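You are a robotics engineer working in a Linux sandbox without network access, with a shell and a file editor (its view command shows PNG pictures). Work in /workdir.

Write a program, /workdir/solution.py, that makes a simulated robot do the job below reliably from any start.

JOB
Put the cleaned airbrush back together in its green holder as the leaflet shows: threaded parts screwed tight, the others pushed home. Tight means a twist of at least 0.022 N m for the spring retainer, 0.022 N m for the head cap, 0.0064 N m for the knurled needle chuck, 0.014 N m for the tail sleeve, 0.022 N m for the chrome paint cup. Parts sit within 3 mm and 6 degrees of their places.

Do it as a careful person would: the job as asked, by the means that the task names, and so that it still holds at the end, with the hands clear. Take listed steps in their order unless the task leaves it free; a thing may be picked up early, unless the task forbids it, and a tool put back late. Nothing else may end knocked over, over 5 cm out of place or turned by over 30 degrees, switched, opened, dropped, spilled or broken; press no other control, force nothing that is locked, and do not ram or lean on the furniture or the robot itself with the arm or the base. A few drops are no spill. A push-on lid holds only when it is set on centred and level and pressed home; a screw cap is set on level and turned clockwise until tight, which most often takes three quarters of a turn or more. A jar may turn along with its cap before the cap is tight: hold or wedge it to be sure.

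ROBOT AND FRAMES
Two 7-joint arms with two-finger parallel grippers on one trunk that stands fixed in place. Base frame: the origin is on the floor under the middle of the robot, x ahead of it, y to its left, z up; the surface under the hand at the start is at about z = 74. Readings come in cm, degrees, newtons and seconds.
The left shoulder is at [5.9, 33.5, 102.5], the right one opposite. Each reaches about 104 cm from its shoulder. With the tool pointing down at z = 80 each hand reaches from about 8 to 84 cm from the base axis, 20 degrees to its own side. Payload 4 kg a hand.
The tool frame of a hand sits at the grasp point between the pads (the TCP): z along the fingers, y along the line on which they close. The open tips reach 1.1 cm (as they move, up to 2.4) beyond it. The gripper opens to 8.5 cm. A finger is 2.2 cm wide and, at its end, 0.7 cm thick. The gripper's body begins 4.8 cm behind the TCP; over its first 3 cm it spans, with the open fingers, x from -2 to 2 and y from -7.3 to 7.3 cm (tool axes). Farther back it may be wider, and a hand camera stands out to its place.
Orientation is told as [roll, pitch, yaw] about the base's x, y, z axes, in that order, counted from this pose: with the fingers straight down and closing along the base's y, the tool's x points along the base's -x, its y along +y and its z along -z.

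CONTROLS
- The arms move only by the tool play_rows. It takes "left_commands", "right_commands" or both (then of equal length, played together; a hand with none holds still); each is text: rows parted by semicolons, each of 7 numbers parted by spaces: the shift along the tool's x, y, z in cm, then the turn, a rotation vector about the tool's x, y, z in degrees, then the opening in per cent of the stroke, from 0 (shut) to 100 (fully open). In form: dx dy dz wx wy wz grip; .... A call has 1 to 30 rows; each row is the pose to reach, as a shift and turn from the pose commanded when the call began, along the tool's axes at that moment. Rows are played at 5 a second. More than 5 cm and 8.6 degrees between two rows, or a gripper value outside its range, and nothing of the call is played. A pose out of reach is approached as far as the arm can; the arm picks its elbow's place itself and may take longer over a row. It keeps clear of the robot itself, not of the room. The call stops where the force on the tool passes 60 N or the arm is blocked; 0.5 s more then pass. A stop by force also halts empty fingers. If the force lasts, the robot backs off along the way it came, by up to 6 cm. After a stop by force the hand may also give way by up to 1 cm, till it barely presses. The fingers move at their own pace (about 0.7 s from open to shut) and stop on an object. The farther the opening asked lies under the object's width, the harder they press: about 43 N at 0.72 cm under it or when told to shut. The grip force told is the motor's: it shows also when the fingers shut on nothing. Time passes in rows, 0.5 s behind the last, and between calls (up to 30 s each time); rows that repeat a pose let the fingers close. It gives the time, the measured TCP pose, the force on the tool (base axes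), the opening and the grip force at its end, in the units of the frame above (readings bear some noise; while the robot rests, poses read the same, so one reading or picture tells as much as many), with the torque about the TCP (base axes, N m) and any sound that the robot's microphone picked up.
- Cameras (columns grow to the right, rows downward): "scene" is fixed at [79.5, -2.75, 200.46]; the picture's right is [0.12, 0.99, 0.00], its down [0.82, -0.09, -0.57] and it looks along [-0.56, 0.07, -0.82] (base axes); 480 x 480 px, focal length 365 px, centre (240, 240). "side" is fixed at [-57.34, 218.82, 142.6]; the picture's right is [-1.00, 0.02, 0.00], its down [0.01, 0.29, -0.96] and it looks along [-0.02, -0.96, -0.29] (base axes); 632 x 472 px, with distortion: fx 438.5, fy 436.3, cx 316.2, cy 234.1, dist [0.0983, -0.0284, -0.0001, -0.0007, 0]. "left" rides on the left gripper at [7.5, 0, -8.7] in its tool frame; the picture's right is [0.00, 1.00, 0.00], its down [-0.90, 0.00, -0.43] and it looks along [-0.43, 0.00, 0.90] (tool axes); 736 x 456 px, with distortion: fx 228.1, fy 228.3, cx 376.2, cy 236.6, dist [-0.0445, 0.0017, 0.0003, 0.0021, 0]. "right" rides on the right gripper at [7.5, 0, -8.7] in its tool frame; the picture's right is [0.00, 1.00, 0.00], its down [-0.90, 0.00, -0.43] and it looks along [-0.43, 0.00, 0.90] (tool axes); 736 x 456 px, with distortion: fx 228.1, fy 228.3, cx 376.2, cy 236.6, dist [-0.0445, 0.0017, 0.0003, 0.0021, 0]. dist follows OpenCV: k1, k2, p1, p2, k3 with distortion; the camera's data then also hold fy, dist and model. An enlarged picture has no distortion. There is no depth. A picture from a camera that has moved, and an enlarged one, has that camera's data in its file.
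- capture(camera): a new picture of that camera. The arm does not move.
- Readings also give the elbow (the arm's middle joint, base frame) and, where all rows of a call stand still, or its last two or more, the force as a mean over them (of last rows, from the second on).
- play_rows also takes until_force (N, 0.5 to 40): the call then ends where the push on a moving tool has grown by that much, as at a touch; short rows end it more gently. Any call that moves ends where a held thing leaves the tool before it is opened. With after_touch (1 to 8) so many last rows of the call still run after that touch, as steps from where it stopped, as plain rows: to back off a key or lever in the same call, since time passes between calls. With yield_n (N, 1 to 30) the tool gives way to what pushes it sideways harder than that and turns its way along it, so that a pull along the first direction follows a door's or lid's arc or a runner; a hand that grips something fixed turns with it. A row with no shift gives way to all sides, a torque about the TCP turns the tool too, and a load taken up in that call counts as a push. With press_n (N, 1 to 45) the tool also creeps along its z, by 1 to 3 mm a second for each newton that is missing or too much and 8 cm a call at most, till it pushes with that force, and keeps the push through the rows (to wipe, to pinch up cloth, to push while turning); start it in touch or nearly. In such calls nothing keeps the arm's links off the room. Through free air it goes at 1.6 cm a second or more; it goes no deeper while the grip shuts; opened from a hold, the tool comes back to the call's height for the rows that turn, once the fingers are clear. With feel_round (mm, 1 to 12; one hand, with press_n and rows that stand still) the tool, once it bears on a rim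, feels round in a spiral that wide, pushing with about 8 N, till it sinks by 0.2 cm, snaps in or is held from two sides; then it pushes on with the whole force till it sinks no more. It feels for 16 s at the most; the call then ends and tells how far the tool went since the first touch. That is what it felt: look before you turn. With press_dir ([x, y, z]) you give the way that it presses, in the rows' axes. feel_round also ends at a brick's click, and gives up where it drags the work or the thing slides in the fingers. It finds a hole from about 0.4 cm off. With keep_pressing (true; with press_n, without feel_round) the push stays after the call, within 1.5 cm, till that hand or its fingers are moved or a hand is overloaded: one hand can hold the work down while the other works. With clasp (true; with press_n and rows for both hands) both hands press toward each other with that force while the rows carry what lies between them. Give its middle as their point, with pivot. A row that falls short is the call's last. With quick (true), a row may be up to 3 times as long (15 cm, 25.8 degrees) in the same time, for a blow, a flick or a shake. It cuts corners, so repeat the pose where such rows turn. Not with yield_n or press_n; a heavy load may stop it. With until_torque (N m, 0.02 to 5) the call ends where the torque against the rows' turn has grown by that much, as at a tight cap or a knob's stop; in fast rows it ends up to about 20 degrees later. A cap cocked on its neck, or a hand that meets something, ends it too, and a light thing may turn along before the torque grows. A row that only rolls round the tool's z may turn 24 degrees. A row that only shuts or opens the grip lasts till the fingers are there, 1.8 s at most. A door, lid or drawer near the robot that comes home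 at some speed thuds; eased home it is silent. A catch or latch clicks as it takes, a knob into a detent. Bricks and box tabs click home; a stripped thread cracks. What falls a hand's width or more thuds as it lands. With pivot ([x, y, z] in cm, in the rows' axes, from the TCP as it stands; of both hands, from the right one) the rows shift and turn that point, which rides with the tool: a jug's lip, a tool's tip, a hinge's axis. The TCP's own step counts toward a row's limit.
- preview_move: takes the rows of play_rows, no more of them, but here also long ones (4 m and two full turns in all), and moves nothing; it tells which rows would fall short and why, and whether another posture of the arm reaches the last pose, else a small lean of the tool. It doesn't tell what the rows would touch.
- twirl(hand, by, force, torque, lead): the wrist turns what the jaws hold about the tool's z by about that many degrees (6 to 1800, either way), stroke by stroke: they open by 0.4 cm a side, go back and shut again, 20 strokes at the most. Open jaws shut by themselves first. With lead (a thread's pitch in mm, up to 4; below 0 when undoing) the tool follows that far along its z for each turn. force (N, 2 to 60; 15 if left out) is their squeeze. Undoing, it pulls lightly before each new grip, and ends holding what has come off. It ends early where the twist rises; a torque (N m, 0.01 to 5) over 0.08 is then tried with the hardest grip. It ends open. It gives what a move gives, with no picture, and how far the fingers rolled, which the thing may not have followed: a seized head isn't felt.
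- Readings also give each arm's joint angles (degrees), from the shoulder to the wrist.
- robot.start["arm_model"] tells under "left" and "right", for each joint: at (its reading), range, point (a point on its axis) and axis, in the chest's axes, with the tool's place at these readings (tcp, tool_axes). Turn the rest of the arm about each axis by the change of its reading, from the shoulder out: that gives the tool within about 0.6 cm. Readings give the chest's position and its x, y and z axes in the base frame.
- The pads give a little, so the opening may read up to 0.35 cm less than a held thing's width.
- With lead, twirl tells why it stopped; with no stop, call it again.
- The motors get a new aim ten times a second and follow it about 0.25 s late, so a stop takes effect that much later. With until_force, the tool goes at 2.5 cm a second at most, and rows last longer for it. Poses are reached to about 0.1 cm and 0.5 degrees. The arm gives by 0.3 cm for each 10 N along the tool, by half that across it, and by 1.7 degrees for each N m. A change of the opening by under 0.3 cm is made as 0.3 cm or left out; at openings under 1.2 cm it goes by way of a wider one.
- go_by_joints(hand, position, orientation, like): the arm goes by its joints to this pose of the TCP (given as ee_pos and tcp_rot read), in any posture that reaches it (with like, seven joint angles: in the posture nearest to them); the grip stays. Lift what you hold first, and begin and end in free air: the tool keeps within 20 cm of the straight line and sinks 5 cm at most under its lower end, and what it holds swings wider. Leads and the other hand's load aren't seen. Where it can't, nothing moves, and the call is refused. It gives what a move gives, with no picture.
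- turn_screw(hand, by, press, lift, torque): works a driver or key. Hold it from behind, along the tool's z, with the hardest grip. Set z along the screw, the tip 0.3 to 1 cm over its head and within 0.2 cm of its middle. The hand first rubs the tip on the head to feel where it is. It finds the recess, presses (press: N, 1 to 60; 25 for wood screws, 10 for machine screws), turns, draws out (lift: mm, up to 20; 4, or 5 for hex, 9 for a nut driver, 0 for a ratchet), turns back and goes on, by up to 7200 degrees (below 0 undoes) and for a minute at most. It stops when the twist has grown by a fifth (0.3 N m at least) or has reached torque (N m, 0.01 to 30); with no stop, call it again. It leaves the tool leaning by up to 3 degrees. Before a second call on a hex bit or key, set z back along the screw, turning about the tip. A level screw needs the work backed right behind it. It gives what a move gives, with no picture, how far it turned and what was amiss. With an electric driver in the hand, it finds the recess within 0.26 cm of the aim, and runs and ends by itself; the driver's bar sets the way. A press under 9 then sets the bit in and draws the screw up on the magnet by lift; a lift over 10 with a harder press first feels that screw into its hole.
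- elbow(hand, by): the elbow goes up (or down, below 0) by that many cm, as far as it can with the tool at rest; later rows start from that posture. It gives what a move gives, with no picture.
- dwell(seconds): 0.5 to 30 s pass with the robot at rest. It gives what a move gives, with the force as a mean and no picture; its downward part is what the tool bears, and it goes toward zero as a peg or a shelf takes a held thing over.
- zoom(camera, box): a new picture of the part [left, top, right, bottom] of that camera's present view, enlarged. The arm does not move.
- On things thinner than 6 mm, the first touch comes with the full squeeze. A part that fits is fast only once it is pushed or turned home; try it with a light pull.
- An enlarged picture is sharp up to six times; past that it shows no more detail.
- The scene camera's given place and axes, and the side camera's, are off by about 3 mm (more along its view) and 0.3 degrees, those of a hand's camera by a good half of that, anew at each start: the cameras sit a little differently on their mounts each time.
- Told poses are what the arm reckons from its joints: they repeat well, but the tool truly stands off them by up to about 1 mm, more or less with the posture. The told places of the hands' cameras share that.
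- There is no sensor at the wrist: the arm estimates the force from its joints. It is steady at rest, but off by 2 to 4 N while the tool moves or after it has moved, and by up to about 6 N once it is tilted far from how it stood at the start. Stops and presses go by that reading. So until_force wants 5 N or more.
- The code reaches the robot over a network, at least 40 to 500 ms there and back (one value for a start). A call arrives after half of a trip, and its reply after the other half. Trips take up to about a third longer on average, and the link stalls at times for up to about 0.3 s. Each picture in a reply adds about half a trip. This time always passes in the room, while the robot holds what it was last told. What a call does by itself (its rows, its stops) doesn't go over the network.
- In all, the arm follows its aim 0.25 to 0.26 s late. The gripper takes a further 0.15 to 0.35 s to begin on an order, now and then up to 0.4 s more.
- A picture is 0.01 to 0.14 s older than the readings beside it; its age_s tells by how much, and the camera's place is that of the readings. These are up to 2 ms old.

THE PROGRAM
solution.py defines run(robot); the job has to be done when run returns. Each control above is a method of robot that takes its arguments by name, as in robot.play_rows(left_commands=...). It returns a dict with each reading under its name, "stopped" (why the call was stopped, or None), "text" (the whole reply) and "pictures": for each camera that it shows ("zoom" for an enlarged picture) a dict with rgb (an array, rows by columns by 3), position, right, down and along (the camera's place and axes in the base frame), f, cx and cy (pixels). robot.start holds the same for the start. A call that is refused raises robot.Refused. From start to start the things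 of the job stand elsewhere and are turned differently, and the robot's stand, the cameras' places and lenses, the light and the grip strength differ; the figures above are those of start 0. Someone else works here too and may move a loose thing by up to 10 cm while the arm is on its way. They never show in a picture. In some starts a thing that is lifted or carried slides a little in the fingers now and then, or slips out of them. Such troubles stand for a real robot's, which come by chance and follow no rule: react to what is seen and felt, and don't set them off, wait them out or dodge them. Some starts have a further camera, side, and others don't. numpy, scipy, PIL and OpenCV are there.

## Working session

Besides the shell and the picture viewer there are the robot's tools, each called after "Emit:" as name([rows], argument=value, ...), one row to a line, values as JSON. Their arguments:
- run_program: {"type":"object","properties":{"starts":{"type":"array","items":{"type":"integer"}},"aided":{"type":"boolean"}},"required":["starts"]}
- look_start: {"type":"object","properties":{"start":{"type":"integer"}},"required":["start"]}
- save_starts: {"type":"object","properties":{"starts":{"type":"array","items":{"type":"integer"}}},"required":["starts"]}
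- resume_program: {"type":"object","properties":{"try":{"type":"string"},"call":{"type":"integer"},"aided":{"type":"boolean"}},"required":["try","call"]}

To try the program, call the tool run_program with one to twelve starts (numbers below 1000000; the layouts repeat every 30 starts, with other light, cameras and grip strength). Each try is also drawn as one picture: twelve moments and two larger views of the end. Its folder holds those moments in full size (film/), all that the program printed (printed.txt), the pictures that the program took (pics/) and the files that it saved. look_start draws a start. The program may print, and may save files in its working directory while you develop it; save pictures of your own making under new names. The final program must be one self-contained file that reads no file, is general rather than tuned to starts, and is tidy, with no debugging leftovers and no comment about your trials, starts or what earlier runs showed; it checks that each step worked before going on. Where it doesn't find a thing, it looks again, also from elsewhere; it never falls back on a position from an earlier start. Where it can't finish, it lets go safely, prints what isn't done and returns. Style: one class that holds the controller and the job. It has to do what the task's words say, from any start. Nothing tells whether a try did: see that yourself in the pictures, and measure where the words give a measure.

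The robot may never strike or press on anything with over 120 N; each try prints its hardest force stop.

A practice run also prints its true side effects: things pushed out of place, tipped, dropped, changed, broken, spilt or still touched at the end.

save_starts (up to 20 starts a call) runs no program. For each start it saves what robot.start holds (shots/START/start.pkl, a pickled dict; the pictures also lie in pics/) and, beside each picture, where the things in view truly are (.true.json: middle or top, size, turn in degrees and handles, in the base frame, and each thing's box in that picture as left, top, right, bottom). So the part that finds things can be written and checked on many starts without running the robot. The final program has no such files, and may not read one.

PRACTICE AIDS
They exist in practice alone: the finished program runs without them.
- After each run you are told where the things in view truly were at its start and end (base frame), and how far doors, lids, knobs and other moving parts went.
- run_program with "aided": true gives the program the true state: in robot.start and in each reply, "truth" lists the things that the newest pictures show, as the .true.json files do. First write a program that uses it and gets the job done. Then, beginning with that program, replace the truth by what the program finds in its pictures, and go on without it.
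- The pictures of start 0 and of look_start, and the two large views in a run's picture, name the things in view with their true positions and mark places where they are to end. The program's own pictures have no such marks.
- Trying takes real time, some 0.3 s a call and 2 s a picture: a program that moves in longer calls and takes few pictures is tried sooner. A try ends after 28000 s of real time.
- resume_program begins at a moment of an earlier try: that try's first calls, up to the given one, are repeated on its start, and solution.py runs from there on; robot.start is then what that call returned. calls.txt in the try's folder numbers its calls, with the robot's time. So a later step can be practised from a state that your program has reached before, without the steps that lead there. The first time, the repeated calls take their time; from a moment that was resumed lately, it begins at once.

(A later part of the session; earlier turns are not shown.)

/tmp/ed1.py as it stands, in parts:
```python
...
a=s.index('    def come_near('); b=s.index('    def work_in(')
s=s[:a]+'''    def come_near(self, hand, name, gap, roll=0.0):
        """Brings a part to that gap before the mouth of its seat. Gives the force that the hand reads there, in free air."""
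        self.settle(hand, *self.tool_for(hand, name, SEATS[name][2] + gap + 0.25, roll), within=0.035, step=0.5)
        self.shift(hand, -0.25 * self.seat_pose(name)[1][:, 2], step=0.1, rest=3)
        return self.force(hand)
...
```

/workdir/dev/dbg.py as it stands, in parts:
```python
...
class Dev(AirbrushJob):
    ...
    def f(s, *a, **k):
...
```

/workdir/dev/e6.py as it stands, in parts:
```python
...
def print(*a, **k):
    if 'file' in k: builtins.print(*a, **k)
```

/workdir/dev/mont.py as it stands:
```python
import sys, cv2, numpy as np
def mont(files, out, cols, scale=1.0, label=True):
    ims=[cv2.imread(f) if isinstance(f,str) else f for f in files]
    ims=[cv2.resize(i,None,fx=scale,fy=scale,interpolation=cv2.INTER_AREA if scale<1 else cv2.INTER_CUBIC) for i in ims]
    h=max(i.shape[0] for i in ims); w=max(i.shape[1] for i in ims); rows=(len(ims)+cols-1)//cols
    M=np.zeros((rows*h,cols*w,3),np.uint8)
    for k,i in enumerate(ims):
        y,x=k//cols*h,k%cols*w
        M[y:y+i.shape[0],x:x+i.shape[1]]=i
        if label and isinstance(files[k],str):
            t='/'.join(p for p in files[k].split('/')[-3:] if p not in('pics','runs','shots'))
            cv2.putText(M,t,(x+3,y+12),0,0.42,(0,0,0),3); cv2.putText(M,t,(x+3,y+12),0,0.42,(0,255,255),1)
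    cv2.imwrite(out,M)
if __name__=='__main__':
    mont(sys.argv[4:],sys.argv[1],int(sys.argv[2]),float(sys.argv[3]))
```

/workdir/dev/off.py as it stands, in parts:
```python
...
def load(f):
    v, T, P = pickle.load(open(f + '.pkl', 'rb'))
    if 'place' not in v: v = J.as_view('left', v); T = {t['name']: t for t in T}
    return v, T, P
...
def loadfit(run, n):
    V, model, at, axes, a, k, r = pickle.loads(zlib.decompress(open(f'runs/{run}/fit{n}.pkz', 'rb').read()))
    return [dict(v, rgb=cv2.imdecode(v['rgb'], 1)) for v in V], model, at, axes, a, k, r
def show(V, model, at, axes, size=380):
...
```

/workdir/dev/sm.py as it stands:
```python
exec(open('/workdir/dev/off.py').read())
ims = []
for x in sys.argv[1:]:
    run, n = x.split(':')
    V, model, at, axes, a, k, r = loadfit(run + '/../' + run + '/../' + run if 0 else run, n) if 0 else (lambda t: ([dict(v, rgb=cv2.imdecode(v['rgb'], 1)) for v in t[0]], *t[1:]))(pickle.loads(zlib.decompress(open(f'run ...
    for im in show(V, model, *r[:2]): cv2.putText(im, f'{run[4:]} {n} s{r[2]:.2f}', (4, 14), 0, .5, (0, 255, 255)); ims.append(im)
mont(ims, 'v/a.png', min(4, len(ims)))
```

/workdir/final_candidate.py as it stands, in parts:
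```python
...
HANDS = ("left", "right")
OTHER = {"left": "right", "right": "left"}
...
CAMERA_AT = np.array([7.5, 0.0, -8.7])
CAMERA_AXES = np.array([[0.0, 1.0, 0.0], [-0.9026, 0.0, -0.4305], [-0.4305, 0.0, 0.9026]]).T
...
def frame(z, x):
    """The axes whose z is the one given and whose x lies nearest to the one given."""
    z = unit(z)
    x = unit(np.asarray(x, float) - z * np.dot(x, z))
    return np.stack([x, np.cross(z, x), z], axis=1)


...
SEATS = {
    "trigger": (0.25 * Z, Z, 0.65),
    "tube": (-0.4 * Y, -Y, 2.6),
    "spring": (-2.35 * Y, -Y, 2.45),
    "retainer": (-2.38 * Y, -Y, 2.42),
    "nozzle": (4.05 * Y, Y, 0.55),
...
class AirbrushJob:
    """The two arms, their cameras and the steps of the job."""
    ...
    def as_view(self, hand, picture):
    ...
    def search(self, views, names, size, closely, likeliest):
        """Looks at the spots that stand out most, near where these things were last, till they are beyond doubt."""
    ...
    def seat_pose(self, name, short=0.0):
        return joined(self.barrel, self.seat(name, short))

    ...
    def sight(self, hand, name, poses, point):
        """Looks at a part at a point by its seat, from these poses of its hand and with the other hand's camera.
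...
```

```bash
cd /workdir; cat src/20_vision.py
```

```text
    @staticmethod
    def slopes(view, blur):
        picture = cv2.GaussianBlur(np.sqrt(view["rgb"].astype(np.float32) + 30) * 22, (0, 0), blur)
        return [cv2.Sobel(picture, cv2.CV_32F, *order, scale=1 / 8) for order in ((1, 0), (0, 1))]

    def edge_map(self, view, blur):
        """How clear an edge is at each pixel, and which way it runs (as a doubled angle)."""
        if blur not in view["edges"]:
            gx, gy = self.slopes(view, blur)
            xx, xy, yy = (gx * gx).sum(axis=2), (gx * gy).sum(axis=2), (gy * gy).sum(axis=2)
            energy = xx + yy
            floor = 6 * np.quantile(energy[::4, ::4], 0.3) + 0.5 / blur ** 2
            scale = 0.5 * energy + cv2.GaussianBlur(energy, (0, 0), 1.5 * blur) * 0.8 + floor
            edges = np.dstack([(xx - yy) / scale, 2 * xy / scale])
            for line, width in view.get("known lines", []):
                along = line[-1] - line[0]
                angle = 2 * np.arctan2(along[0], -along[1])
                strip = cv2.polylines(np.zeros(scale.shape, np.uint8), [np.round(line).astype(np.int32)], False, 1, int(4 * blur + width))
                edges[(strip > 0) & (edges @ [np.cos(angle), np.sin(angle)] > 0.9 * np.linalg.norm(edges, axis=2))] = 0
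            if "covered" in view:
                edges[view["covered"]] = 0
            view["edges"][blur] = edges
        return view["edges"][blur]

    def coils_filled(self, view, at, axes, any_way):
        """A view of the spring's side, with the gaps between its coils filled so that it has an outline."""
        if not 50 < angle_between(view["place"] - at, axes[:, 2]) < 130:
            return view
        pitch = self.project(view, at + COIL_PITCH * axes[:, 2]) - self.project(view, at)
        ways = np.eye(2) if any_way else [unit(pitch)]
        half = int(np.linalg.norm(pitch) / 2) + 1
        places = np.stack(np.meshgrid(*[np.arange(-half, half + 1)] * 2), axis=-1)
        brush = (np.linalg.norm(places, axis=-1) <= half) & (any_way | (np.abs(places @ [ways[0][1], -ways[0][0]]) < 0.8))
        picture = cv2.GaussianBlur(view["rgb"].astype(np.float32), (0, 0), 1.2)
        slopes = np.stack([cv2.Sobel(picture, -1, *order) for order in ((1, 0), (0, 1))], axis=-1) @ np.transpose(ways)
        solid = np.minimum(2 * np.linalg.norm(slopes, axis=(2, 3)), 255).astype(np.uint8)
        for step in (cv2.MORPH_CLOSE, cv2.MORPH_OPEN):
            solid = cv2.morphologyEx(solid, step, brush.astype(np.uint8))
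        return dict(view, rgb=np.dstack([solid] * 3), edges={})

    def drawing(self, view, model, pixels):
        """The model's edges that a view should show: points, and their doubled angles in the picture.

        The view may name things that hide the model, and the part of it that counts.
        """
        middle = np.mean([piece["at"] for piece in model if piece["drawn"]], axis=0)
        spacing = pixels * np.linalg.norm(middle - view["place"]) / view["focal"][0]
        points, ways = visible_edges(model + view["hiding"], view["place"], spacing)
        spots = self.project(view, points)
        runs = self.project(view, points + 0.01 * ways) - spots
        lengths = np.linalg.norm(runs, axis=1)
        within = np.all((spots > 0) & (spots < view["rgb"].shape[1::-1]), axis=1) & (lengths > 1e-6)
        if "near" in view:
            within &= np.linalg.norm(points - view["near"][0], axis=1) < view["near"][1]
        angles = 2 * np.arctan2(runs[within, 0], -runs[within, 1])
        spots, lengths = spots[within], lengths[within] * spacing / 0.01
        crowding = np.exp(-spatial.distance.cdist(spots, spots, "sqeuclidean") / pixels ** 2) @ lengths
        weights = lengths / np.maximum(crowding, 1.77 * pixels)
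        return points[within], np.c_[np.cos(angles), np.sin(angles)] * weights[:, None] / max(weights.sum(), 1e-6)

    def agreement(self, view, spots, angles, blur):
        """How well the picture's edges agree with drawn ones: near 1 at best, about 0 by chance."""
        if not len(angles):
            return np.zeros(spots.shape[:-2])
        flat = spots.reshape(-1, len(angles), 2).astype(np.float32)
        found = np.concatenate([cv2.remap(self.edge_map(view, blur), flat[k:k + 20000], None, cv2.INTER_LINEAR)
                                for k in range(0, len(flat), 20000)])
        return (found.reshape(len(flat), -1) @ angles.ravel().astype(np.float32)).reshape(spots.shape[:-2])

    def sweep(self, views, model, at, shifts, blur):
        """The model's agreement with the views at each of these small shifts from where it stands."""
        total = np.zeros(len(shifts))
        for view in views:
            points, angles = self.drawing(view, model, 3 * blur)
            moves = (self.project(view, at + shifts) - self.project(view, at)) / blur
            low = np.floor(moves.min(axis=0))
            grid = np.stack(np.meshgrid(*(np.arange(a, b + 2) for a, b in zip(low, moves.max(axis=0)))), axis=-1)
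            spots = self.project(view, points).astype(np.float32) + (grid[:, :, None] * blur).astype(np.float32)
            total += ndimage.map_coordinates(self.agreement(view, spots, angles, blur), (moves - low).T[::-1], order=1)
        return total / len(views)

    def fit(self, views, model, at, axes, shifts, turns=(), guesses=None):
        """Finds a model near a pose. Gives its place, its axes and how well it agrees with the views.

        shifts are the ways in which it may stand off, each as long as it may be off; turns are
        rotation vectors about its middle, likewise. Guessed poses take the place of the turns' steps.
        """
        shifts, turns = np.reshape(shifts, (-1, 3)), np.reshape(turns, (-1, 3))
        if model is PARTS["spring"]:
            views = [self.coils_filled(view, at, axes, any_way=bool(guesses)) for view in views]
        outside = skin([piece for piece in model if piece["drawn"]], 0.1)
        middle = (outside.min(axis=0) + outside.max(axis=0)) / 2
        model, size = placed(model, -middle), np.linalg.norm(outside - middle, axis=1).max()
        pixel = min(np.linalg.norm(at - view["place"]) / view["focal"][0] for view in views)
        spans = np.r_[np.linalg.norm(shifts, axis=1), np.radians(np.linalg.norm(turns, axis=1)) * size] / pixel
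        for blur in views[0].get("blurs", (2.0, 3.0, 4.5, 7.0, 10.0)):
            counts = np.ceil(spans / blur / np.r_[[1.2] * len(shifts), [3.0] * len(turns)])
            steps = 2 * counts + 1
            if np.prod(steps[:len(shifts)]) < 60000 and (blur * pixel > 0.14 if guesses else np.prod(steps[len(shifts):]) < 60):
                break
        offsets, options = lattice(shifts, counts[:len(shifts)]), []
        poses = [(place + turned_axes @ middle, turned_axes) for place, turned_axes in guesses or []]
        for place, tried in poses or [(at + axes @ middle, spun(step) @ axes) for step in lattice(turns, counts[len(shifts):])]:
            scores = self.sweep(views, placed(model, place, tried), place, offsets, blur)
            options.append((place + offsets[scores.argmax()], tried, scores.max()))
        moves = np.r_[np.c_[shifts, 0 * shifts], np.c_[0 * turns, turns]] / spans[:, None]
        options = sorted(options, key=lambda option: -option[2])[:3]
        at, axes, _ = max((self.polish(views, model, *option[:2], moves, blur) for option in options), key=lambda option: option[2])
        if len(views) > 1:
            at, views = self.reconcile(views, model, at, axes, shifts)
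        if blur > 5:
            at, axes, _ = self.polish(views, model, at, axes, moves, 3.0)
        at, axes, score = self.polish(views, model, at, axes, moves, 2.0)
        at, axes, _ = self.polish(views, model, at, axes, moves, 1.2)
        return at - axes @ middle, axes, score

    def reconcile(self, views, model, at, axes, shifts):
        """Told poses are a little off, each in its own way. Gives the place that suits all views best,
        and the views moved so that each shows the model there."""
        offs, weights = [], []
        for view in views:
            found, _, score = self.fit([view], model, at, axes, across(at - view["place"], 0.16))
            c, s = self.drawing(view, placed(model, found, axes), 6)[1].sum(axis=0)
            plane = frame(at - view["place"], view["axes"][:, 0])[:, :2]
            offs.append(found - at)
            weights.append(plane @ [[1 + c, s], [s, 1 - c]] @ plane.T * max(score, 0.01) ** 2)
        ways = shifts / np.linalg.norm(shifts, axis=1, keepdims=True)
        pull = sum(weight @ off for weight, off in zip(weights, offs))
        shift = np.linalg.solve(ways @ sum(weights) @ ways.T + 0.003 * np.eye(len(ways)), ways @ pull) @ ways
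        return at + shift, [dict(view, place=view["place"] + shift - off) for view, off in zip(views, offs)]

    def polish(self, views, model, at, axes, moves, blur):
        """Climbs to the best agreement nearby; moves are shifts and turns of about a pixel."""
        drawings = [self.drawing(view, placed(model, at, axes), 2 * blur) for view in views]

        def mismatch(amounts):
            move = amounts @ moves
            scores = [self.agreement(view, self.project(view, at + move[:3] + (points - at) @ spun(move[3:]).T), angles, blur)
                      for view, (points, angles) in zip(views, drawings)]
            return 0.0005 * (amounts @ amounts) / blur ** 2 - np.mean(scores)

        simplex = np.r_[np.zeros((1, len(moves))), np.eye(len(moves)) * blur]
        best = optimize.minimize(mismatch, simplex[0], method="Nelder-Mead",
                                 options=dict(initial_simplex=simplex, xatol=0.1, fatol=1e-4))
        move = best.x @ moves
        return at + move[:3], spun(move[3:]) @ axes, -best.fun

    def calibrate(self, hand):
        """Learns how a hand's camera sits on its mount from where it shows the finger pads, if it shows them clearly."""
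        self.mount[hand] = np.zeros(6)
        self.move(hand, opening=2.2, rest=2)
        place, axes = self.pose(hand)
        view = dict(self.look(hand, place + axes @ [1.1, 0, 0.3]), hiding=[])
        pads, sight = pad_faces(self.width(hand)), unit(place - view["place"])
        at = max((self.fit([view], pads, place + depth * sight, axes, across(sight, 0.6)) for depth in np.linspace(-0.7, 0.7, 11)),
                 key=lambda found: found[2])[0]
        at, seen, score = self.fit([view], pads, at, axes, 0.05 * axes.T, 0.2 * axes.T[::2])
        camera, camera_axes = view["told"]
        back = axes @ seen.T
        slant = Rotation.from_matrix(camera_axes.T @ back @ camera_axes).as_rotvec(degrees=True)
        if score < 0.8 or np.linalg.norm(slant) > 0.8:
            return False
        self.mount[hand] = np.r_[camera_axes.T @ (place + back @ (camera - at) - camera), slant]
        return True
```

```bash
cd /workdir; sed -n '655,667p' runs/064_start42/calls.txt | cut -c1-260; ls runs/064_start42/pics | grep -E "^6[5-6]"; cat runs/064_start42/pics/662_zoom.json; echo; grep -n "def " src/10_motion.py | sed -n 1,80p | cut -c1-110 | tr '\n' ';'; sed -n '/def as_view/,/def slopes/p' src/10_motion.py | head -90; sed -n '/def airbrush/,/^    def [a-z_]*(self, hand/p' src/*.py | head -30;  sed -n '/def among/,/^$/p' src/*.py
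```

```text
655 1580.4 s go_by_joints
656 1582.2 s play_rows
657 1584.0 s play_rows
658 1586.4 s play_rows
659 1586.7 s zoom
660 1587.1 s zoom
661 1590.2 s play_rows
662 1590.5 s zoom
663 1591.0 s zoom
664 1593.3 s zoom
665 1600.6 s play_rows
666 1602.0 s play_rows
667 1603.3 s play_rows
662_zoom.json
662_zoom.png
{"position": [41.01, 10.38, 92.72], "right": [0.9979, -0.0647, -0.0004], "down": [-0.0582, -0.9011, 0.4296], "along": [-0.0281, -0.4287, -0.903], "f": 1002.5, "cx": 365.5, "cy": 408.3, "age_s": 0.031}
5:    def __init__(self, robot):;29:    def call(self, control, **arguments):;42:    def pose(self, hand):;46:    def width(self, hand):;49:    def force(self, hand):;52:    def held(self, hand):;55:    def hand_with(self, name):;58:    def held_pose(self, hand):;61:    def check_hold(self, hand):;74:    def arm_sizes(self, hand):;83:    def link_axes(hand, joints):;90:    def arm_points(self, hand, joints):;96:    def postures(self, hand, place, axes):;130:    def zyz(m):;133:    def joints(self, hand):;136:    def best_posture(self, hand, place, axes, roll=0):;144:    def tuck_elbow(self, hand):;150:    def play(self, hand, poses, opening=None, **options):;175:    def move(self, hand, place=None, axes=None, opening=None, step=3.0, swing=8.0, rest=0, **options):;187:    def settle(self, hand, place, axes=None, within=0.05, step=1.0):;200:    def hop(self, hand, posture, pose=None):;218:    def travel(self, hand, place, axes, roll=0, splits=2):;239:    def bend_wrists_back(self):;256:    def clear_height(self, hand, axes):;260:    def in_reach(self, hand, place, axes):;265:    def over(self, hand, place, axes):;268:    def drawn_back(self, hand, place, axes):;275:    def rise(self, hand):;283:    def reach(self, hand, place, axes, roll=0):;291:    def shift(self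, hand, by, **options):;294:    def set_opening(self, hand, opening):;299:    def mounted(self, hand, place, axes, mount=None):;304:    def as_view(self, hand, picture):;314:    def project(view, points):;326:    def look(self, hand, point=None, times=6.0):;    def as_view(self, hand, picture):
        told = np.array(picture["position"], float), frame(picture["along"], picture["right"])
        place, axes = self.mounted(hand, *told)
        hiding = [piece for h in HANDS for piece in placed(fingers(self.width(h)), *self.pose(h))]
        return dict(rgb=picture["rgb"], place=place, axes=axes, told=told, dist=picture.get("dist"),
                    hand=hand, hiding=hiding, tools={h: self.pose(h) for h in HANDS}, edges={},
                    focal=np.array([picture["f"], picture.get("fy", picture["f"])]),
                    centre=np.array([picture["cx"], picture["cy"]]))

    @staticmethod
    def project(view, points):
        local = (np.asarray(points, float) - view["place"]) @ view["axes"]
        flat = local[..., :2] / np.maximum(local[..., 2:], 1e-3)
        if view["dist"] is not None:
            k1, k2, p1, p2, k3 = view["dist"]
            x, y = flat[..., 0], flat[..., 1]
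            r2 = x * x + y * y
            radial = 1 + r2 * (k1 + r2 * (k2 + r2 * k3))
            flat = np.stack([x * radial + 2 * p1 * x * y + p2 * (r2 + 2 * x * x),
                             y * radial + p1 * (r2 + 2 * y * y) + 2 * p2 * x * y], axis=-1)
        return flat * view["focal"] + view["centre"]

    def look(self, hand, point=None, times=6.0):
        """A picture of a hand's camera: the whole, or enlarged around a point."""
        if point is None:
            return self.as_view(hand, self.call("capture", camera=hand)["pictures"][hand])
        place, axes = self.pose(hand)
        lens = dict(self.lens[hand], position=place + axes @ CAMERA_AT,
                    right=axes @ CAMERA_AXES[:, 0], along=axes @ CAMERA_AXES[:, 2])
        size = np.array(lens["rgb"].shape[1::-1])
        half = size / times / 2
        middle = np.clip(self.project(self.as_view(hand, lens), point), half, size - half)
        box = [int(round(value)) for value in (*(middle - half), *(middle + half))]
        return self.as_view(hand, self.call("zoom", camera=hand, box=box)["pictures"]["zoom"])
    def airbrush(self, without=None):
        """The barrel with the parts that are on it."""
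        return BARREL + [piece for name, short in self.short.items() if name != without
                         for piece in placed(PARTS[name], *self.seat(name, short))]

    def model(self, name):
        if name == "holder" and self.barrel:
            return HOLDER + placed(self.airbrush(), BARREL_HEIGHT * Z)
        return MODELS[name]

    def scenery(self, without=None):
        """The pieces of everything whose place is known, as things that hide others."""
        pieces = placed(FIXTURES, *self.board, False)
        for name, pose in self.loose.items():
            if name != without:
                pieces += placed(self.model(name), *pose, False)
        return pieces

    def among(self, views, point, pieces):
        """The views, with those of the pieces that stand near a point hiding what is behind them."""
        near = [dict(piece, drawn=False) for piece in pieces if np.linalg.norm(piece["at"] - point) < 11]
        return [dict(view, hiding=view["hiding"] + near) for view in views]

    def without_borders(self, views):
        """The views, with the straight borders of the table, the board, the mat and the holder's foot left out of account."""
        lines = [(np.array([[self.table_edge, y, TABLE_TOP] for y in (-60, 60)]), 0.4)]
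        plates = [(self.board, MAT_MIDDLE, MAT_SIZE[:2], 0.4), (self.board, 0, BOARD_SIZE, 0.4)]
        if "holder" in self.loose:
            plates += [(self.loose["holder"], level * FOOT_SIZE * Z, FOOT_SIZE[:2], 0.7) for level in (0, 1)]
        for (at, axes), middle, size, width in plates:
    def among(self, views, point, pieces):
        """The views, with those of the pieces that stand near a point hiding what is behind them."""
        near = [dict(piece, drawn=False) for piece in pieces if np.linalg.norm(piece["at"] - point) < 11]
        return [dict(view, hiding=view["hiding"] + near) for view in views]
```

```bash
cd /workdir; ls runs/064_start42/pics/*.png | wc -l; grep -c "zoom\|capture" runs/064_start42/calls.txt; ls runs/064_start42/pics/*.png | xargs -n1 basename | sort -n | awk -F_ '$1>590' | tr '\n' ' '; python3 dev/sm.py 057_start15:133 057_start15:134 057_start14:115 057_start0:126 057_start14:114 057_start0:125
```

```text
123
119
599_zoom.png 600_zoom.png 602_zoom.png 603_zoom.png 604_zoom.png 662_zoom.png 676_zoom.png 678_zoom.png 683_zoom.png 695_zoom.png 697_zoom.png 703_zoom.png 717_zoom.png 718_zoom.png 720_zoom.png 721_zoom.png 722_zoom.png 908_zoom.png 910_zoom.png 915_zoom.png 924_zoom.png 925_zoom.png 927_zoom.png 928_zoom.png 929_zoom.png 
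```

View /workdir/v/a.png

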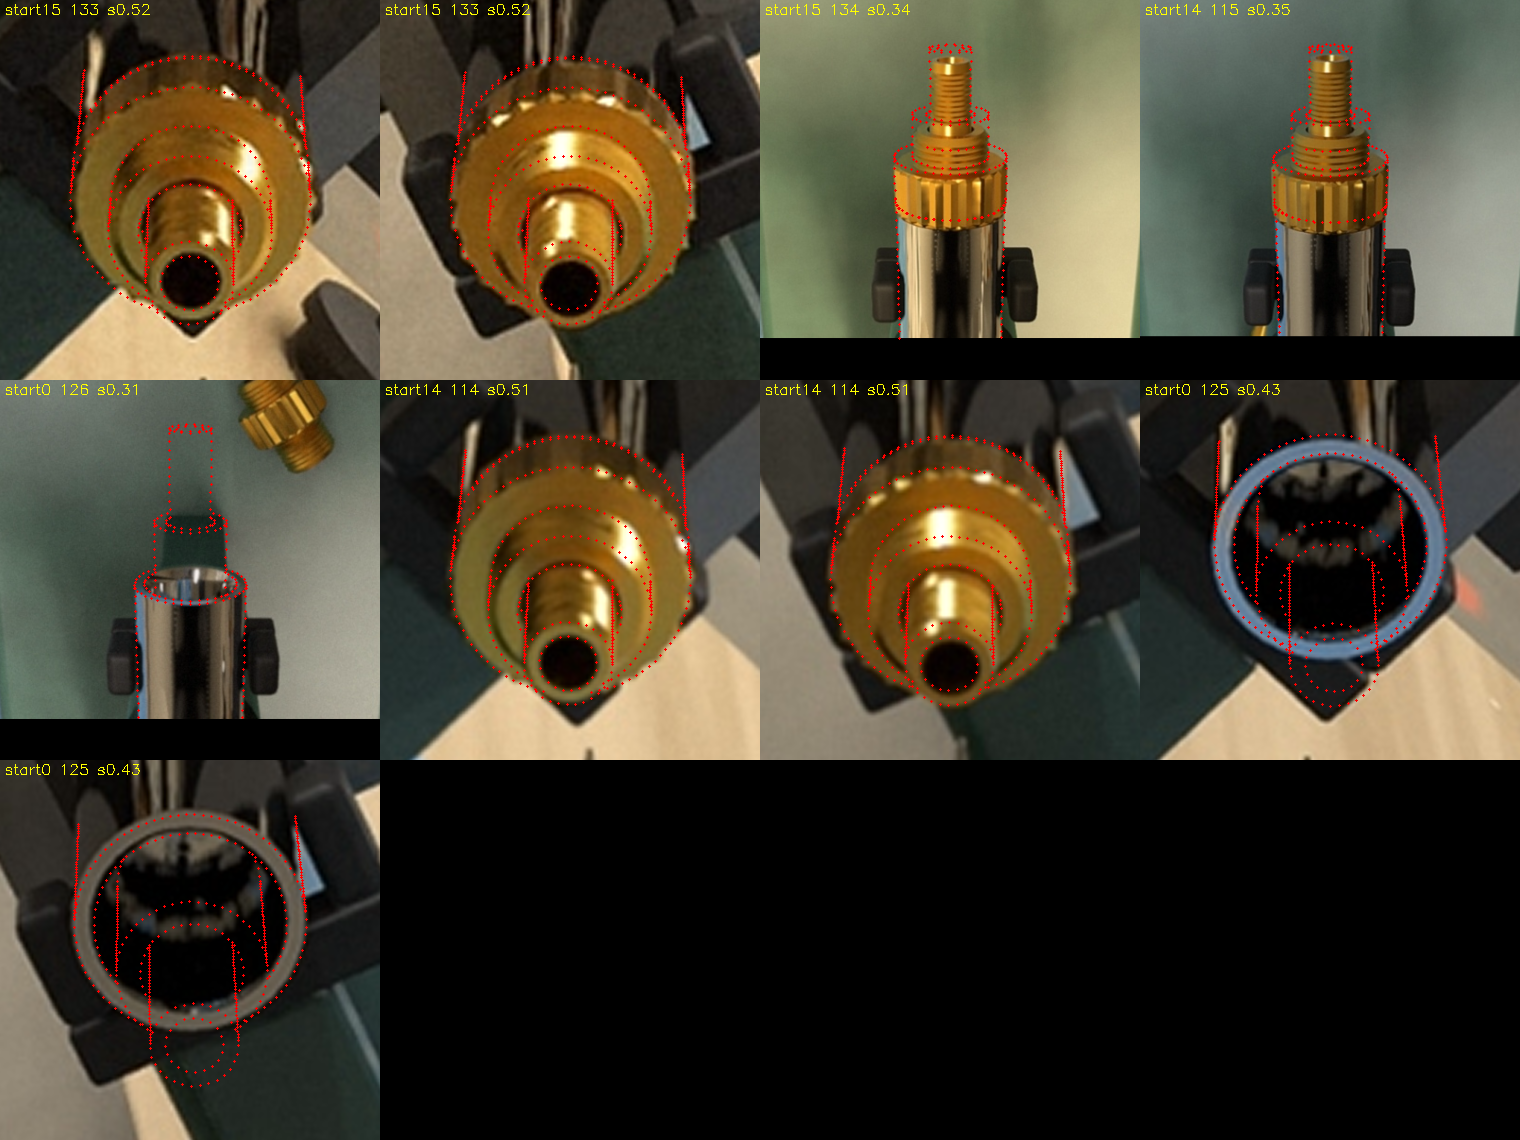

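```bash
cd /workdir; cat > dev/rp.py <<'E'
exec(open('/workdir/dev/off.py').read())
import json
def pics_of(run):
    P = sorted(glob.glob(f'runs/{run}/pics/*.json'), key=lambda f: int(os.path.basename(f).split('_')[0]))
    P = [p for p in P if int(os.path.basename(p).split('_')[0]) > 0 and 'true' not in p]
    C = [int(l.split()[0]) for l in open(f'runs/{run}/calls.txt') if l.split()[-1] in ('zoom', 'capture')]
    assert len(P) == len(C), (len(P), len(C))
    return list(zip(C, P))
def pic(f):
    d = json.load(open(f)); d['rgb'] = cv2.imread(f[:-5] + '.png')[:, :, ::-1].copy(); return d
def tool_of(p):
    A = frame(p['along'], p['right']) @ CAMERA_AXES.T
    return np.array(p['position']) - A @ CAMERA_AT, A
class Replay(Dev):
    def pose(s, h): return s.P[h]
    def width(s, h): return s.W[h]
    def move(s, h, *a, **k): s.P[h] = tool_of(s.Q[0]); s.P[OTHER[h]] = tool_of(s.Q[1])
    def look(s, h, *a): return s.as_view(h, s.Q.pop(0))
    def fit(s, views, model, at, axes, *a, **k):
        r = AirbrushJob.fit(s, views, model, at, axes, *a, **k); who = sys._getframe(1).f_code.co_name
        if who != 'reconcile': s.fits.append((who, views, model, at, axes, r))
        return r
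    def p(s, *a): pass
def sights(run, parts):
    L = open(f'runs/{run}/log.txt').read().split('\n'); PP = pics_of(run)
    for i, l in enumerate(L):
        m = re.search(r'#(\d+) sight (left|right) (\w+)$', l)
        if m and m.group(3) in parts:
            lu = re.search(r'#(\d+) line_up', L[i - 1])
            if not lu: continue
            n, hand, name = int(m.group(1)), m.group(2), m.group(3)
            j = Replay(types.SimpleNamespace(start=pickle.load(open('shots/0/start.pkl', 'rb'))))
            j.__dict__.update(pickle.load(open(f'runs/{run}/state_{lu.group(1)}.pkl', 'rb')))
            j.Q = [pic(f) for c, f in PP if c > n][:5]; j.P = {}; j.fits = []
            j.W = {h: j.holding[h][2] if j.holding[h] else (1.28 if j.steadying == h else j.opening[h]) for h in HANDS}
            yield j, hand, name, n
def run_sight(j, hand, name):
    short = SEATS[name][2] + (1.3 if name == "needle" else 2.0)
    return j.sight(hand, name, [(None, None)] * 2, j.seat_pose(name, short + (2.0 if name == "needle" else -0.3))[0])
E
cat > dev/t_s.py <<'E'
exec(open('/workdir/dev/rp.py').read())
ims = []
for st in sys.argv[2:]:
    for j, hand, name, n in sights('064_start' + st, sys.argv[1].split(',')):
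        try: run_sight(j, hand, name)
        except Trouble as t: print(t)
        print(st, n, name, [(w, round(r[2], 2), (r[0] - at).round(2)) for w, V, m, at, ax, r in j.fits])
        for w, V, m, at, ax, r in j.fits:
            for im in show(V, m, *r[:2]): cv2.putText(im, f'{st} {w} s{r[2]:.2f}', (4, 14), 0, .5, (0, 255, 255)); ims.append(im)
        break
mont(ims, 'v/a.png', 3)
E
python3 dev/t_s.py needle 42 33 29
```

```text
Traceback (most recent call last):
  File "/workdir/dev/t_s.py", line 4, in <module>
    for j, hand, name, n in sights('064_start' + st, sys.argv[1].split(',')):
                            ~~~~~~^^^^^^^^^^^^^^^^^^^^^^^^^^^^^^^^^^^^^^^^^^
  File "<string>", line 32, in sights
  File "<string>", line 2144, in __init__
  File "<string>", line 342, in __init__
  File "<string>", line 15, in pose
AttributeError: 'Replay' object has no attribute 'P'. Did you mean: 'p'?
```

View /workdir/v/a.png

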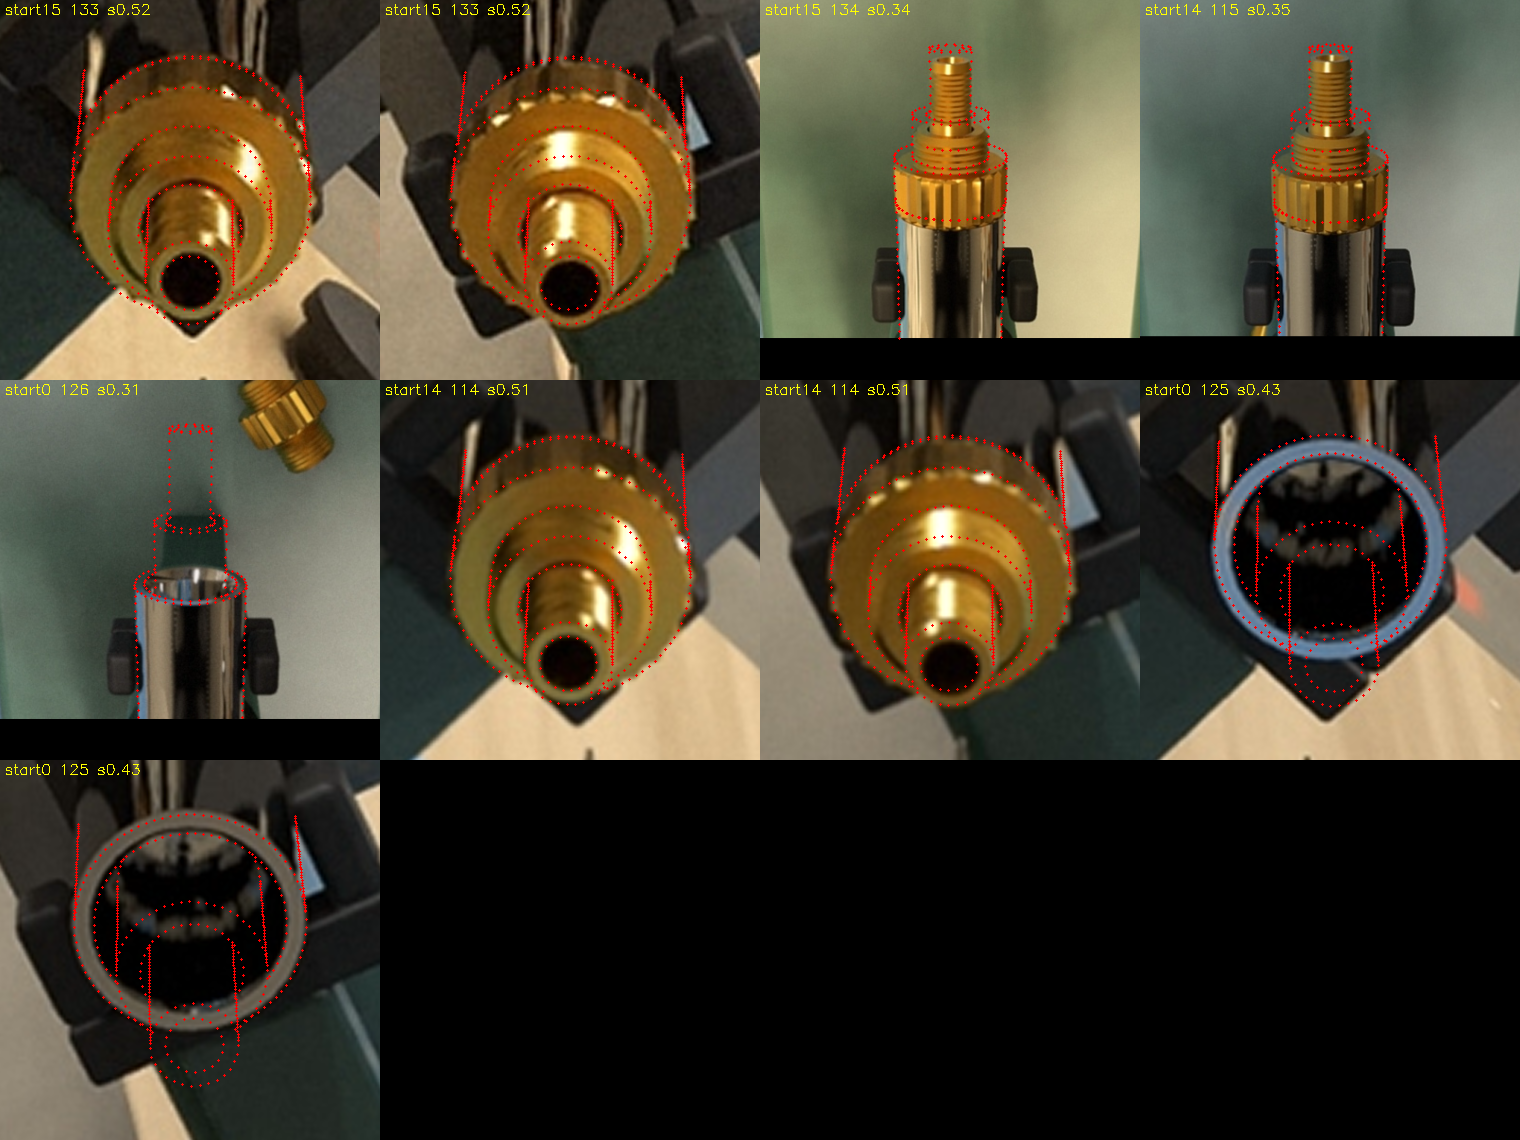

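```bash
cd /workdir; sed -i 's/^class Replay(Dev):/class Replay(Dev):\n    P = dict.fromkeys(HANDS, (np.zeros(3), np.eye(3))); W = dict.fromkeys(HANDS, 1.0)/' dev/rp.py; python3 dev/t_s.py needle 42 33 29
```

```text
42 657 needle [('sight', np.float64(0.37), array([-0.08,  0.3 ,  0.24])), ('agreeing', np.float64(0.28), array([ 0.08, -0.49, -0.11]))]
33 637 needle [('sight', np.float64(0.4), array([0.04, 0.24, 0.06])), ('agreeing', np.float64(0.48), array([-0.03, -0.25, -0.05]))]
29 640 needle [('sight', np.float64(0.39), array([0.09, 0.08, 0.12])), ('agreeing', np.float64(0.48), array([-0.08, -0.1 , -0.02]))]
```

View /workdir/v/a.png

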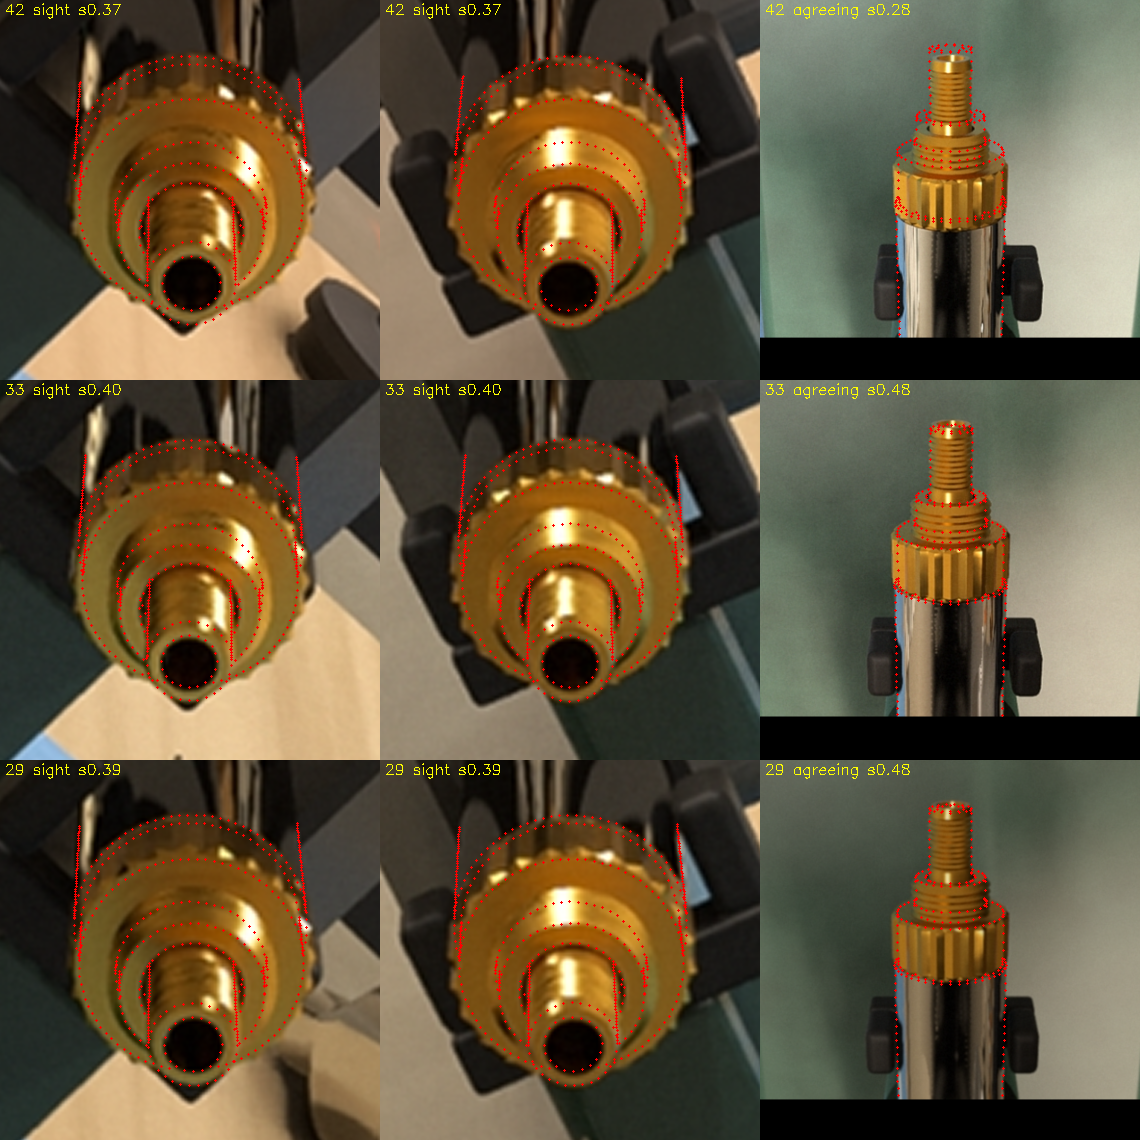

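```bash
cd /workdir; cat > dev/nd.py <<'E'
import glob,re,sys
for f in sorted(glob.glob('runs/%s_*/log.txt'%sys.argv[1])):
    L=open(f).read().split('\n')
    for i,l in enumerate(L):
        if re.search(r'#\d+ enter right needle',l):
            pre='\n'.join(L[i-12:i]); 
            s=re.findall(r'sight s\S+ by (\[.*?\])',pre); h=re.findall(r'in hand (\[.*?\]) (\[.*?\]) \[(.*?)\] (t\S+ h\S+)',pre); out=[]
            for k in L[i+1:]:
                if 'push_home' in k or 'TROUBLE' in k: break
                if 'slide_in' in k: out.append('|')
                m=re.search(r'-> push (\S+) short (\S+) \[(.*?)\] dF (\[.*?\])',k)
                if m: p=m.group(3).split(); out.append('%s(%s,%s)'%(m.group(2),p[0][-4:],p[2][-4:])+(m.group(4) if len(out)<8 else ''))
            print(f[5:-8],s[-1:],h and (h[-1][0],h[-1][3]),' '.join(out[:14]))
E
python3 dev/nd.py 064; python3 dev/nd.py 057; git log --oneline 2>/dev/null | head -3; grep -n '"retainer": \[' /tmp/src_060/*.py | cut -c1-200; python3 - <<'E'
exec(open('/workdir/dev/off.py').read())
V,m,at,ax,a,k,r=loadfit('057_start15',133)
for p in m[-2:]: print({k:(v if k not in('solid',) else '') for k,v in p.items()})
E
```

```text
064_start20 ['[ 0.02 -0.    0.31]'] ('[0.03 0.03 9.36]', 't90.7 h264.3') | 3.99(2.56,2.24)[-0.1 -0.6  0.4]
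064_start22 ['[-0.    0.21  0.12]'] ('[-0.   -0.    9.38]', 't89.9 h265.9') | 8.81(3.81,2.14)[-0.5 -6.9  1.3] 8.81(3.83,2.04)[-1.  -9.1  1.4] 3.99(4.05,2.09)[1.2 1.  0.9]
064_start23 ['[-0.08  0.1   0.06]'] ('[ 0.01 -0.06  9.27]', 't89.3 h266.5') | 4.07(33.5,2.03)[-1.5  0.2 -0.4]
064_start24 ['[-0.07  0.34  0.25]'] ('[-0.15  0.07  9.37]', 't89.3 h266.6') | 3.92(9.36,2.27)[ 1.7 -0.1 -0.5]
064_start26 ['[-0.08  0.22  0.12]'] ('[ 0.08 -0.05  9.25]', 't89.7 h266.4') | 4.06(7.65,2.02)[ 1.2 -1.7  0.1]
064_start28 ['[-0.02  0.1   0.12]'] ('[0.02 0.01 9.21]', 't89.7 h267.1') | 4.08(2.62,2.17)[-1.  -0.6  1.5]
064_start29 ['[0.09 0.08 0.12]'] ('[-0.01  0.09  9.39]', 't90.0 h264.0') | 3.85(3.06,2.13)[-1.   0.6 -1.4]
064_start33 ['[0.05 0.25 0.06]'] ('[-0.09  0.    9.47]', 't89.3 h266.9') | 3.85(9.85,2.13)[-0.3 -0.7 -2.6]
064_start42 ['[-0.08  0.3   0.24]'] ('[-0.07  0.08  9.34]', 't89.4 h266.9') | 10.13(9.57,2.24)[-1.  -5.7  0.9] | 10.15(9.66,2.24)[ 0.4 -5.8  1.6] | 8.91(9.71,2.33)[ 0.7 -5.2  1.9] 8.80(9.69,2.36)[-1.1 -7.6  1. ] 8.81(9.73,2.32)[ 0.3 -9.1  2.8] 8.80(9.74,2.29) | 8.81(9.59,2.33) 8.80(9.63,2.29) 8.78(9.62,2.26) 8.80(9.67,2.27)
064_start42 ['[-0.12  0.37  0.22]'] ('[0.1  0.05 9.2 ]', 't90.9 h265.5') | 9.97(39.4,2.25)[-0.3 -5.8  0.9] | 9.96(9.45,2.25)[-0.  -6.   1.3] | 8.77(9.51,2.33)[-0.3 -5.5  0.8] 8.62(9.53,2.27)[-1.4 -8.2  1.4] 8.60(9.54,2.29)[-0.8 -8.6  1.3] 8.59(9.55,2.29) | 8.61(39.5,82.3) 8.61(9.48,2.28) 8.60(9.46,2.28) 8.59(9.45,2.26)
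057_start0 ['[0.03 0.03 0.18]'] ('[ 0.07 -0.05  9.33]', 't89.3 h264.2') | 4.04(9.75,1.99)[-2.2 -1.2  1.3]
057_start11 ['[0.04 0.05 0.08]'] ('[0.01 0.03 9.19]', 't89.8 h264.8') | 4.15(8.26,2.14)[ 1.3 -0.5 -1.2]
057_start14 ['[-0.03  0.14 -0.06]'] ('[-0.06  0.04  9.32]', 't90.0 h267.3') | 3.90(28.7,2.13)[ 2.   0.4 -1.2]
057_start15 ['[0.02 0.15 0.14]'] ('[0.01 0.12 9.41]', 't90.3 h265.8') | 3.97(5.05,2.08)[-0.5 -2.2  0.2]
057_start17 ['[-0.14 -0.2   0.08]'] ('[ 0.06 -0.08  9.45]', 't89.8 h264.6') | 3.80(9.67,2.18)[ 0.8 -0.4 -3.4]
057_start19 ['[-0.1  -0.04  0.12]'] ('[ 0.06 -0.04  9.32]', 't90.0 h267.6') | 3.98(3.71,2.15)[ 0.9 -0.9 -0.6]
057_start3 ['[-0.03 -0.14  0.17]'] ('[-0.05  0.06  9.2 ]', 't89.2 h265.9') | 4.45(9.51,2.08)[ 0.1 -7.9  2.2] 4.14(9.48,2.13)[ 1.2  0.3 -0.5]
057_start6 ['[0.08 0.18 0.04]'] ('[ 0.02 -0.04  9.8 ]', 't89.8 h266.2') | 3.49(7.54,2.22)[-0.2 -0.2  0.9]
057_start8 ['[-0.06 -0.17 -0.01]'] ('[ 0.14 -0.06  9.15]', 't89.6 h265.0') | 4.15(9.33,1.98)[ 0.9 -1.   0.1]
057_start9 ['[-0.03  0.04  0.29]'] ('[0.07 0.01 9.45]', 't90.1 h266.8') | 10.23(9.32,2.28)[ 0.6 -5.8 -0.8] | 10.35(9.46,2.25)[ 0.7 -6.8  0.2] | 9.59(9.44,2.38)[-1.  -7.  -2.4] 9.55(9.44,2.25)[ 0.6 -9.8  0.8] 9.55(9.45,2.32)[-0.5 -8.9  0.2] 9.55(9.46,2.25) | 9.56(9.32,2.27) 9.56(9.33,2.23) 9.54(9.35,2.21) 9.55(9.36,2.22)
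/tmp/src_060/07_things.py:9:    "retainer": [(0, 0.28), (0, 0.41), (0.64, 0.41), (0.64, 0.61), (1.25, 0.61), (1.25, 0.39), (1.66, 0.39), (1.66, 0.28), (0, 0.28)],
{'section': array([[0.  , 0.28],
       [0.  , 0.46],
       [0.55, 0.46],
       [0.55, 0.66],
       [1.1 , 0.66],
       [1.1 , 0.44],
       [1.6 , 0.44],
       [1.6 , 0.28],
       [0.  , 0.28]]), 'solid': '', 'low': np.float64(0.0), 'at': array([ 0.  , -2.45,  0.  ]), 'axes': array([[ 1.,  0.,  0.],
       [ 0.,  0., -1.],
       [ 0.,  1.,  0.]]), 'drawn': True}
{'section': array([[0.  , 0.48],
       [0.  , 0.66],
       [0.95, 0.66],
       [1.85, 0.46],
       [2.3 , 0.46],
       [2.3 , 0.35],
       [1.3 , 0.35],
       [0.  , 0.48]]), 'solid': '', 'low': np.float64(0.0), 'at': array([0., 4., 0.]), 'axes': array([[ 1.,  0.,  0.],
       [ 0.,  0.,  1.],
       [ 0., -1.,  0.]]), 'drawn': True}
```

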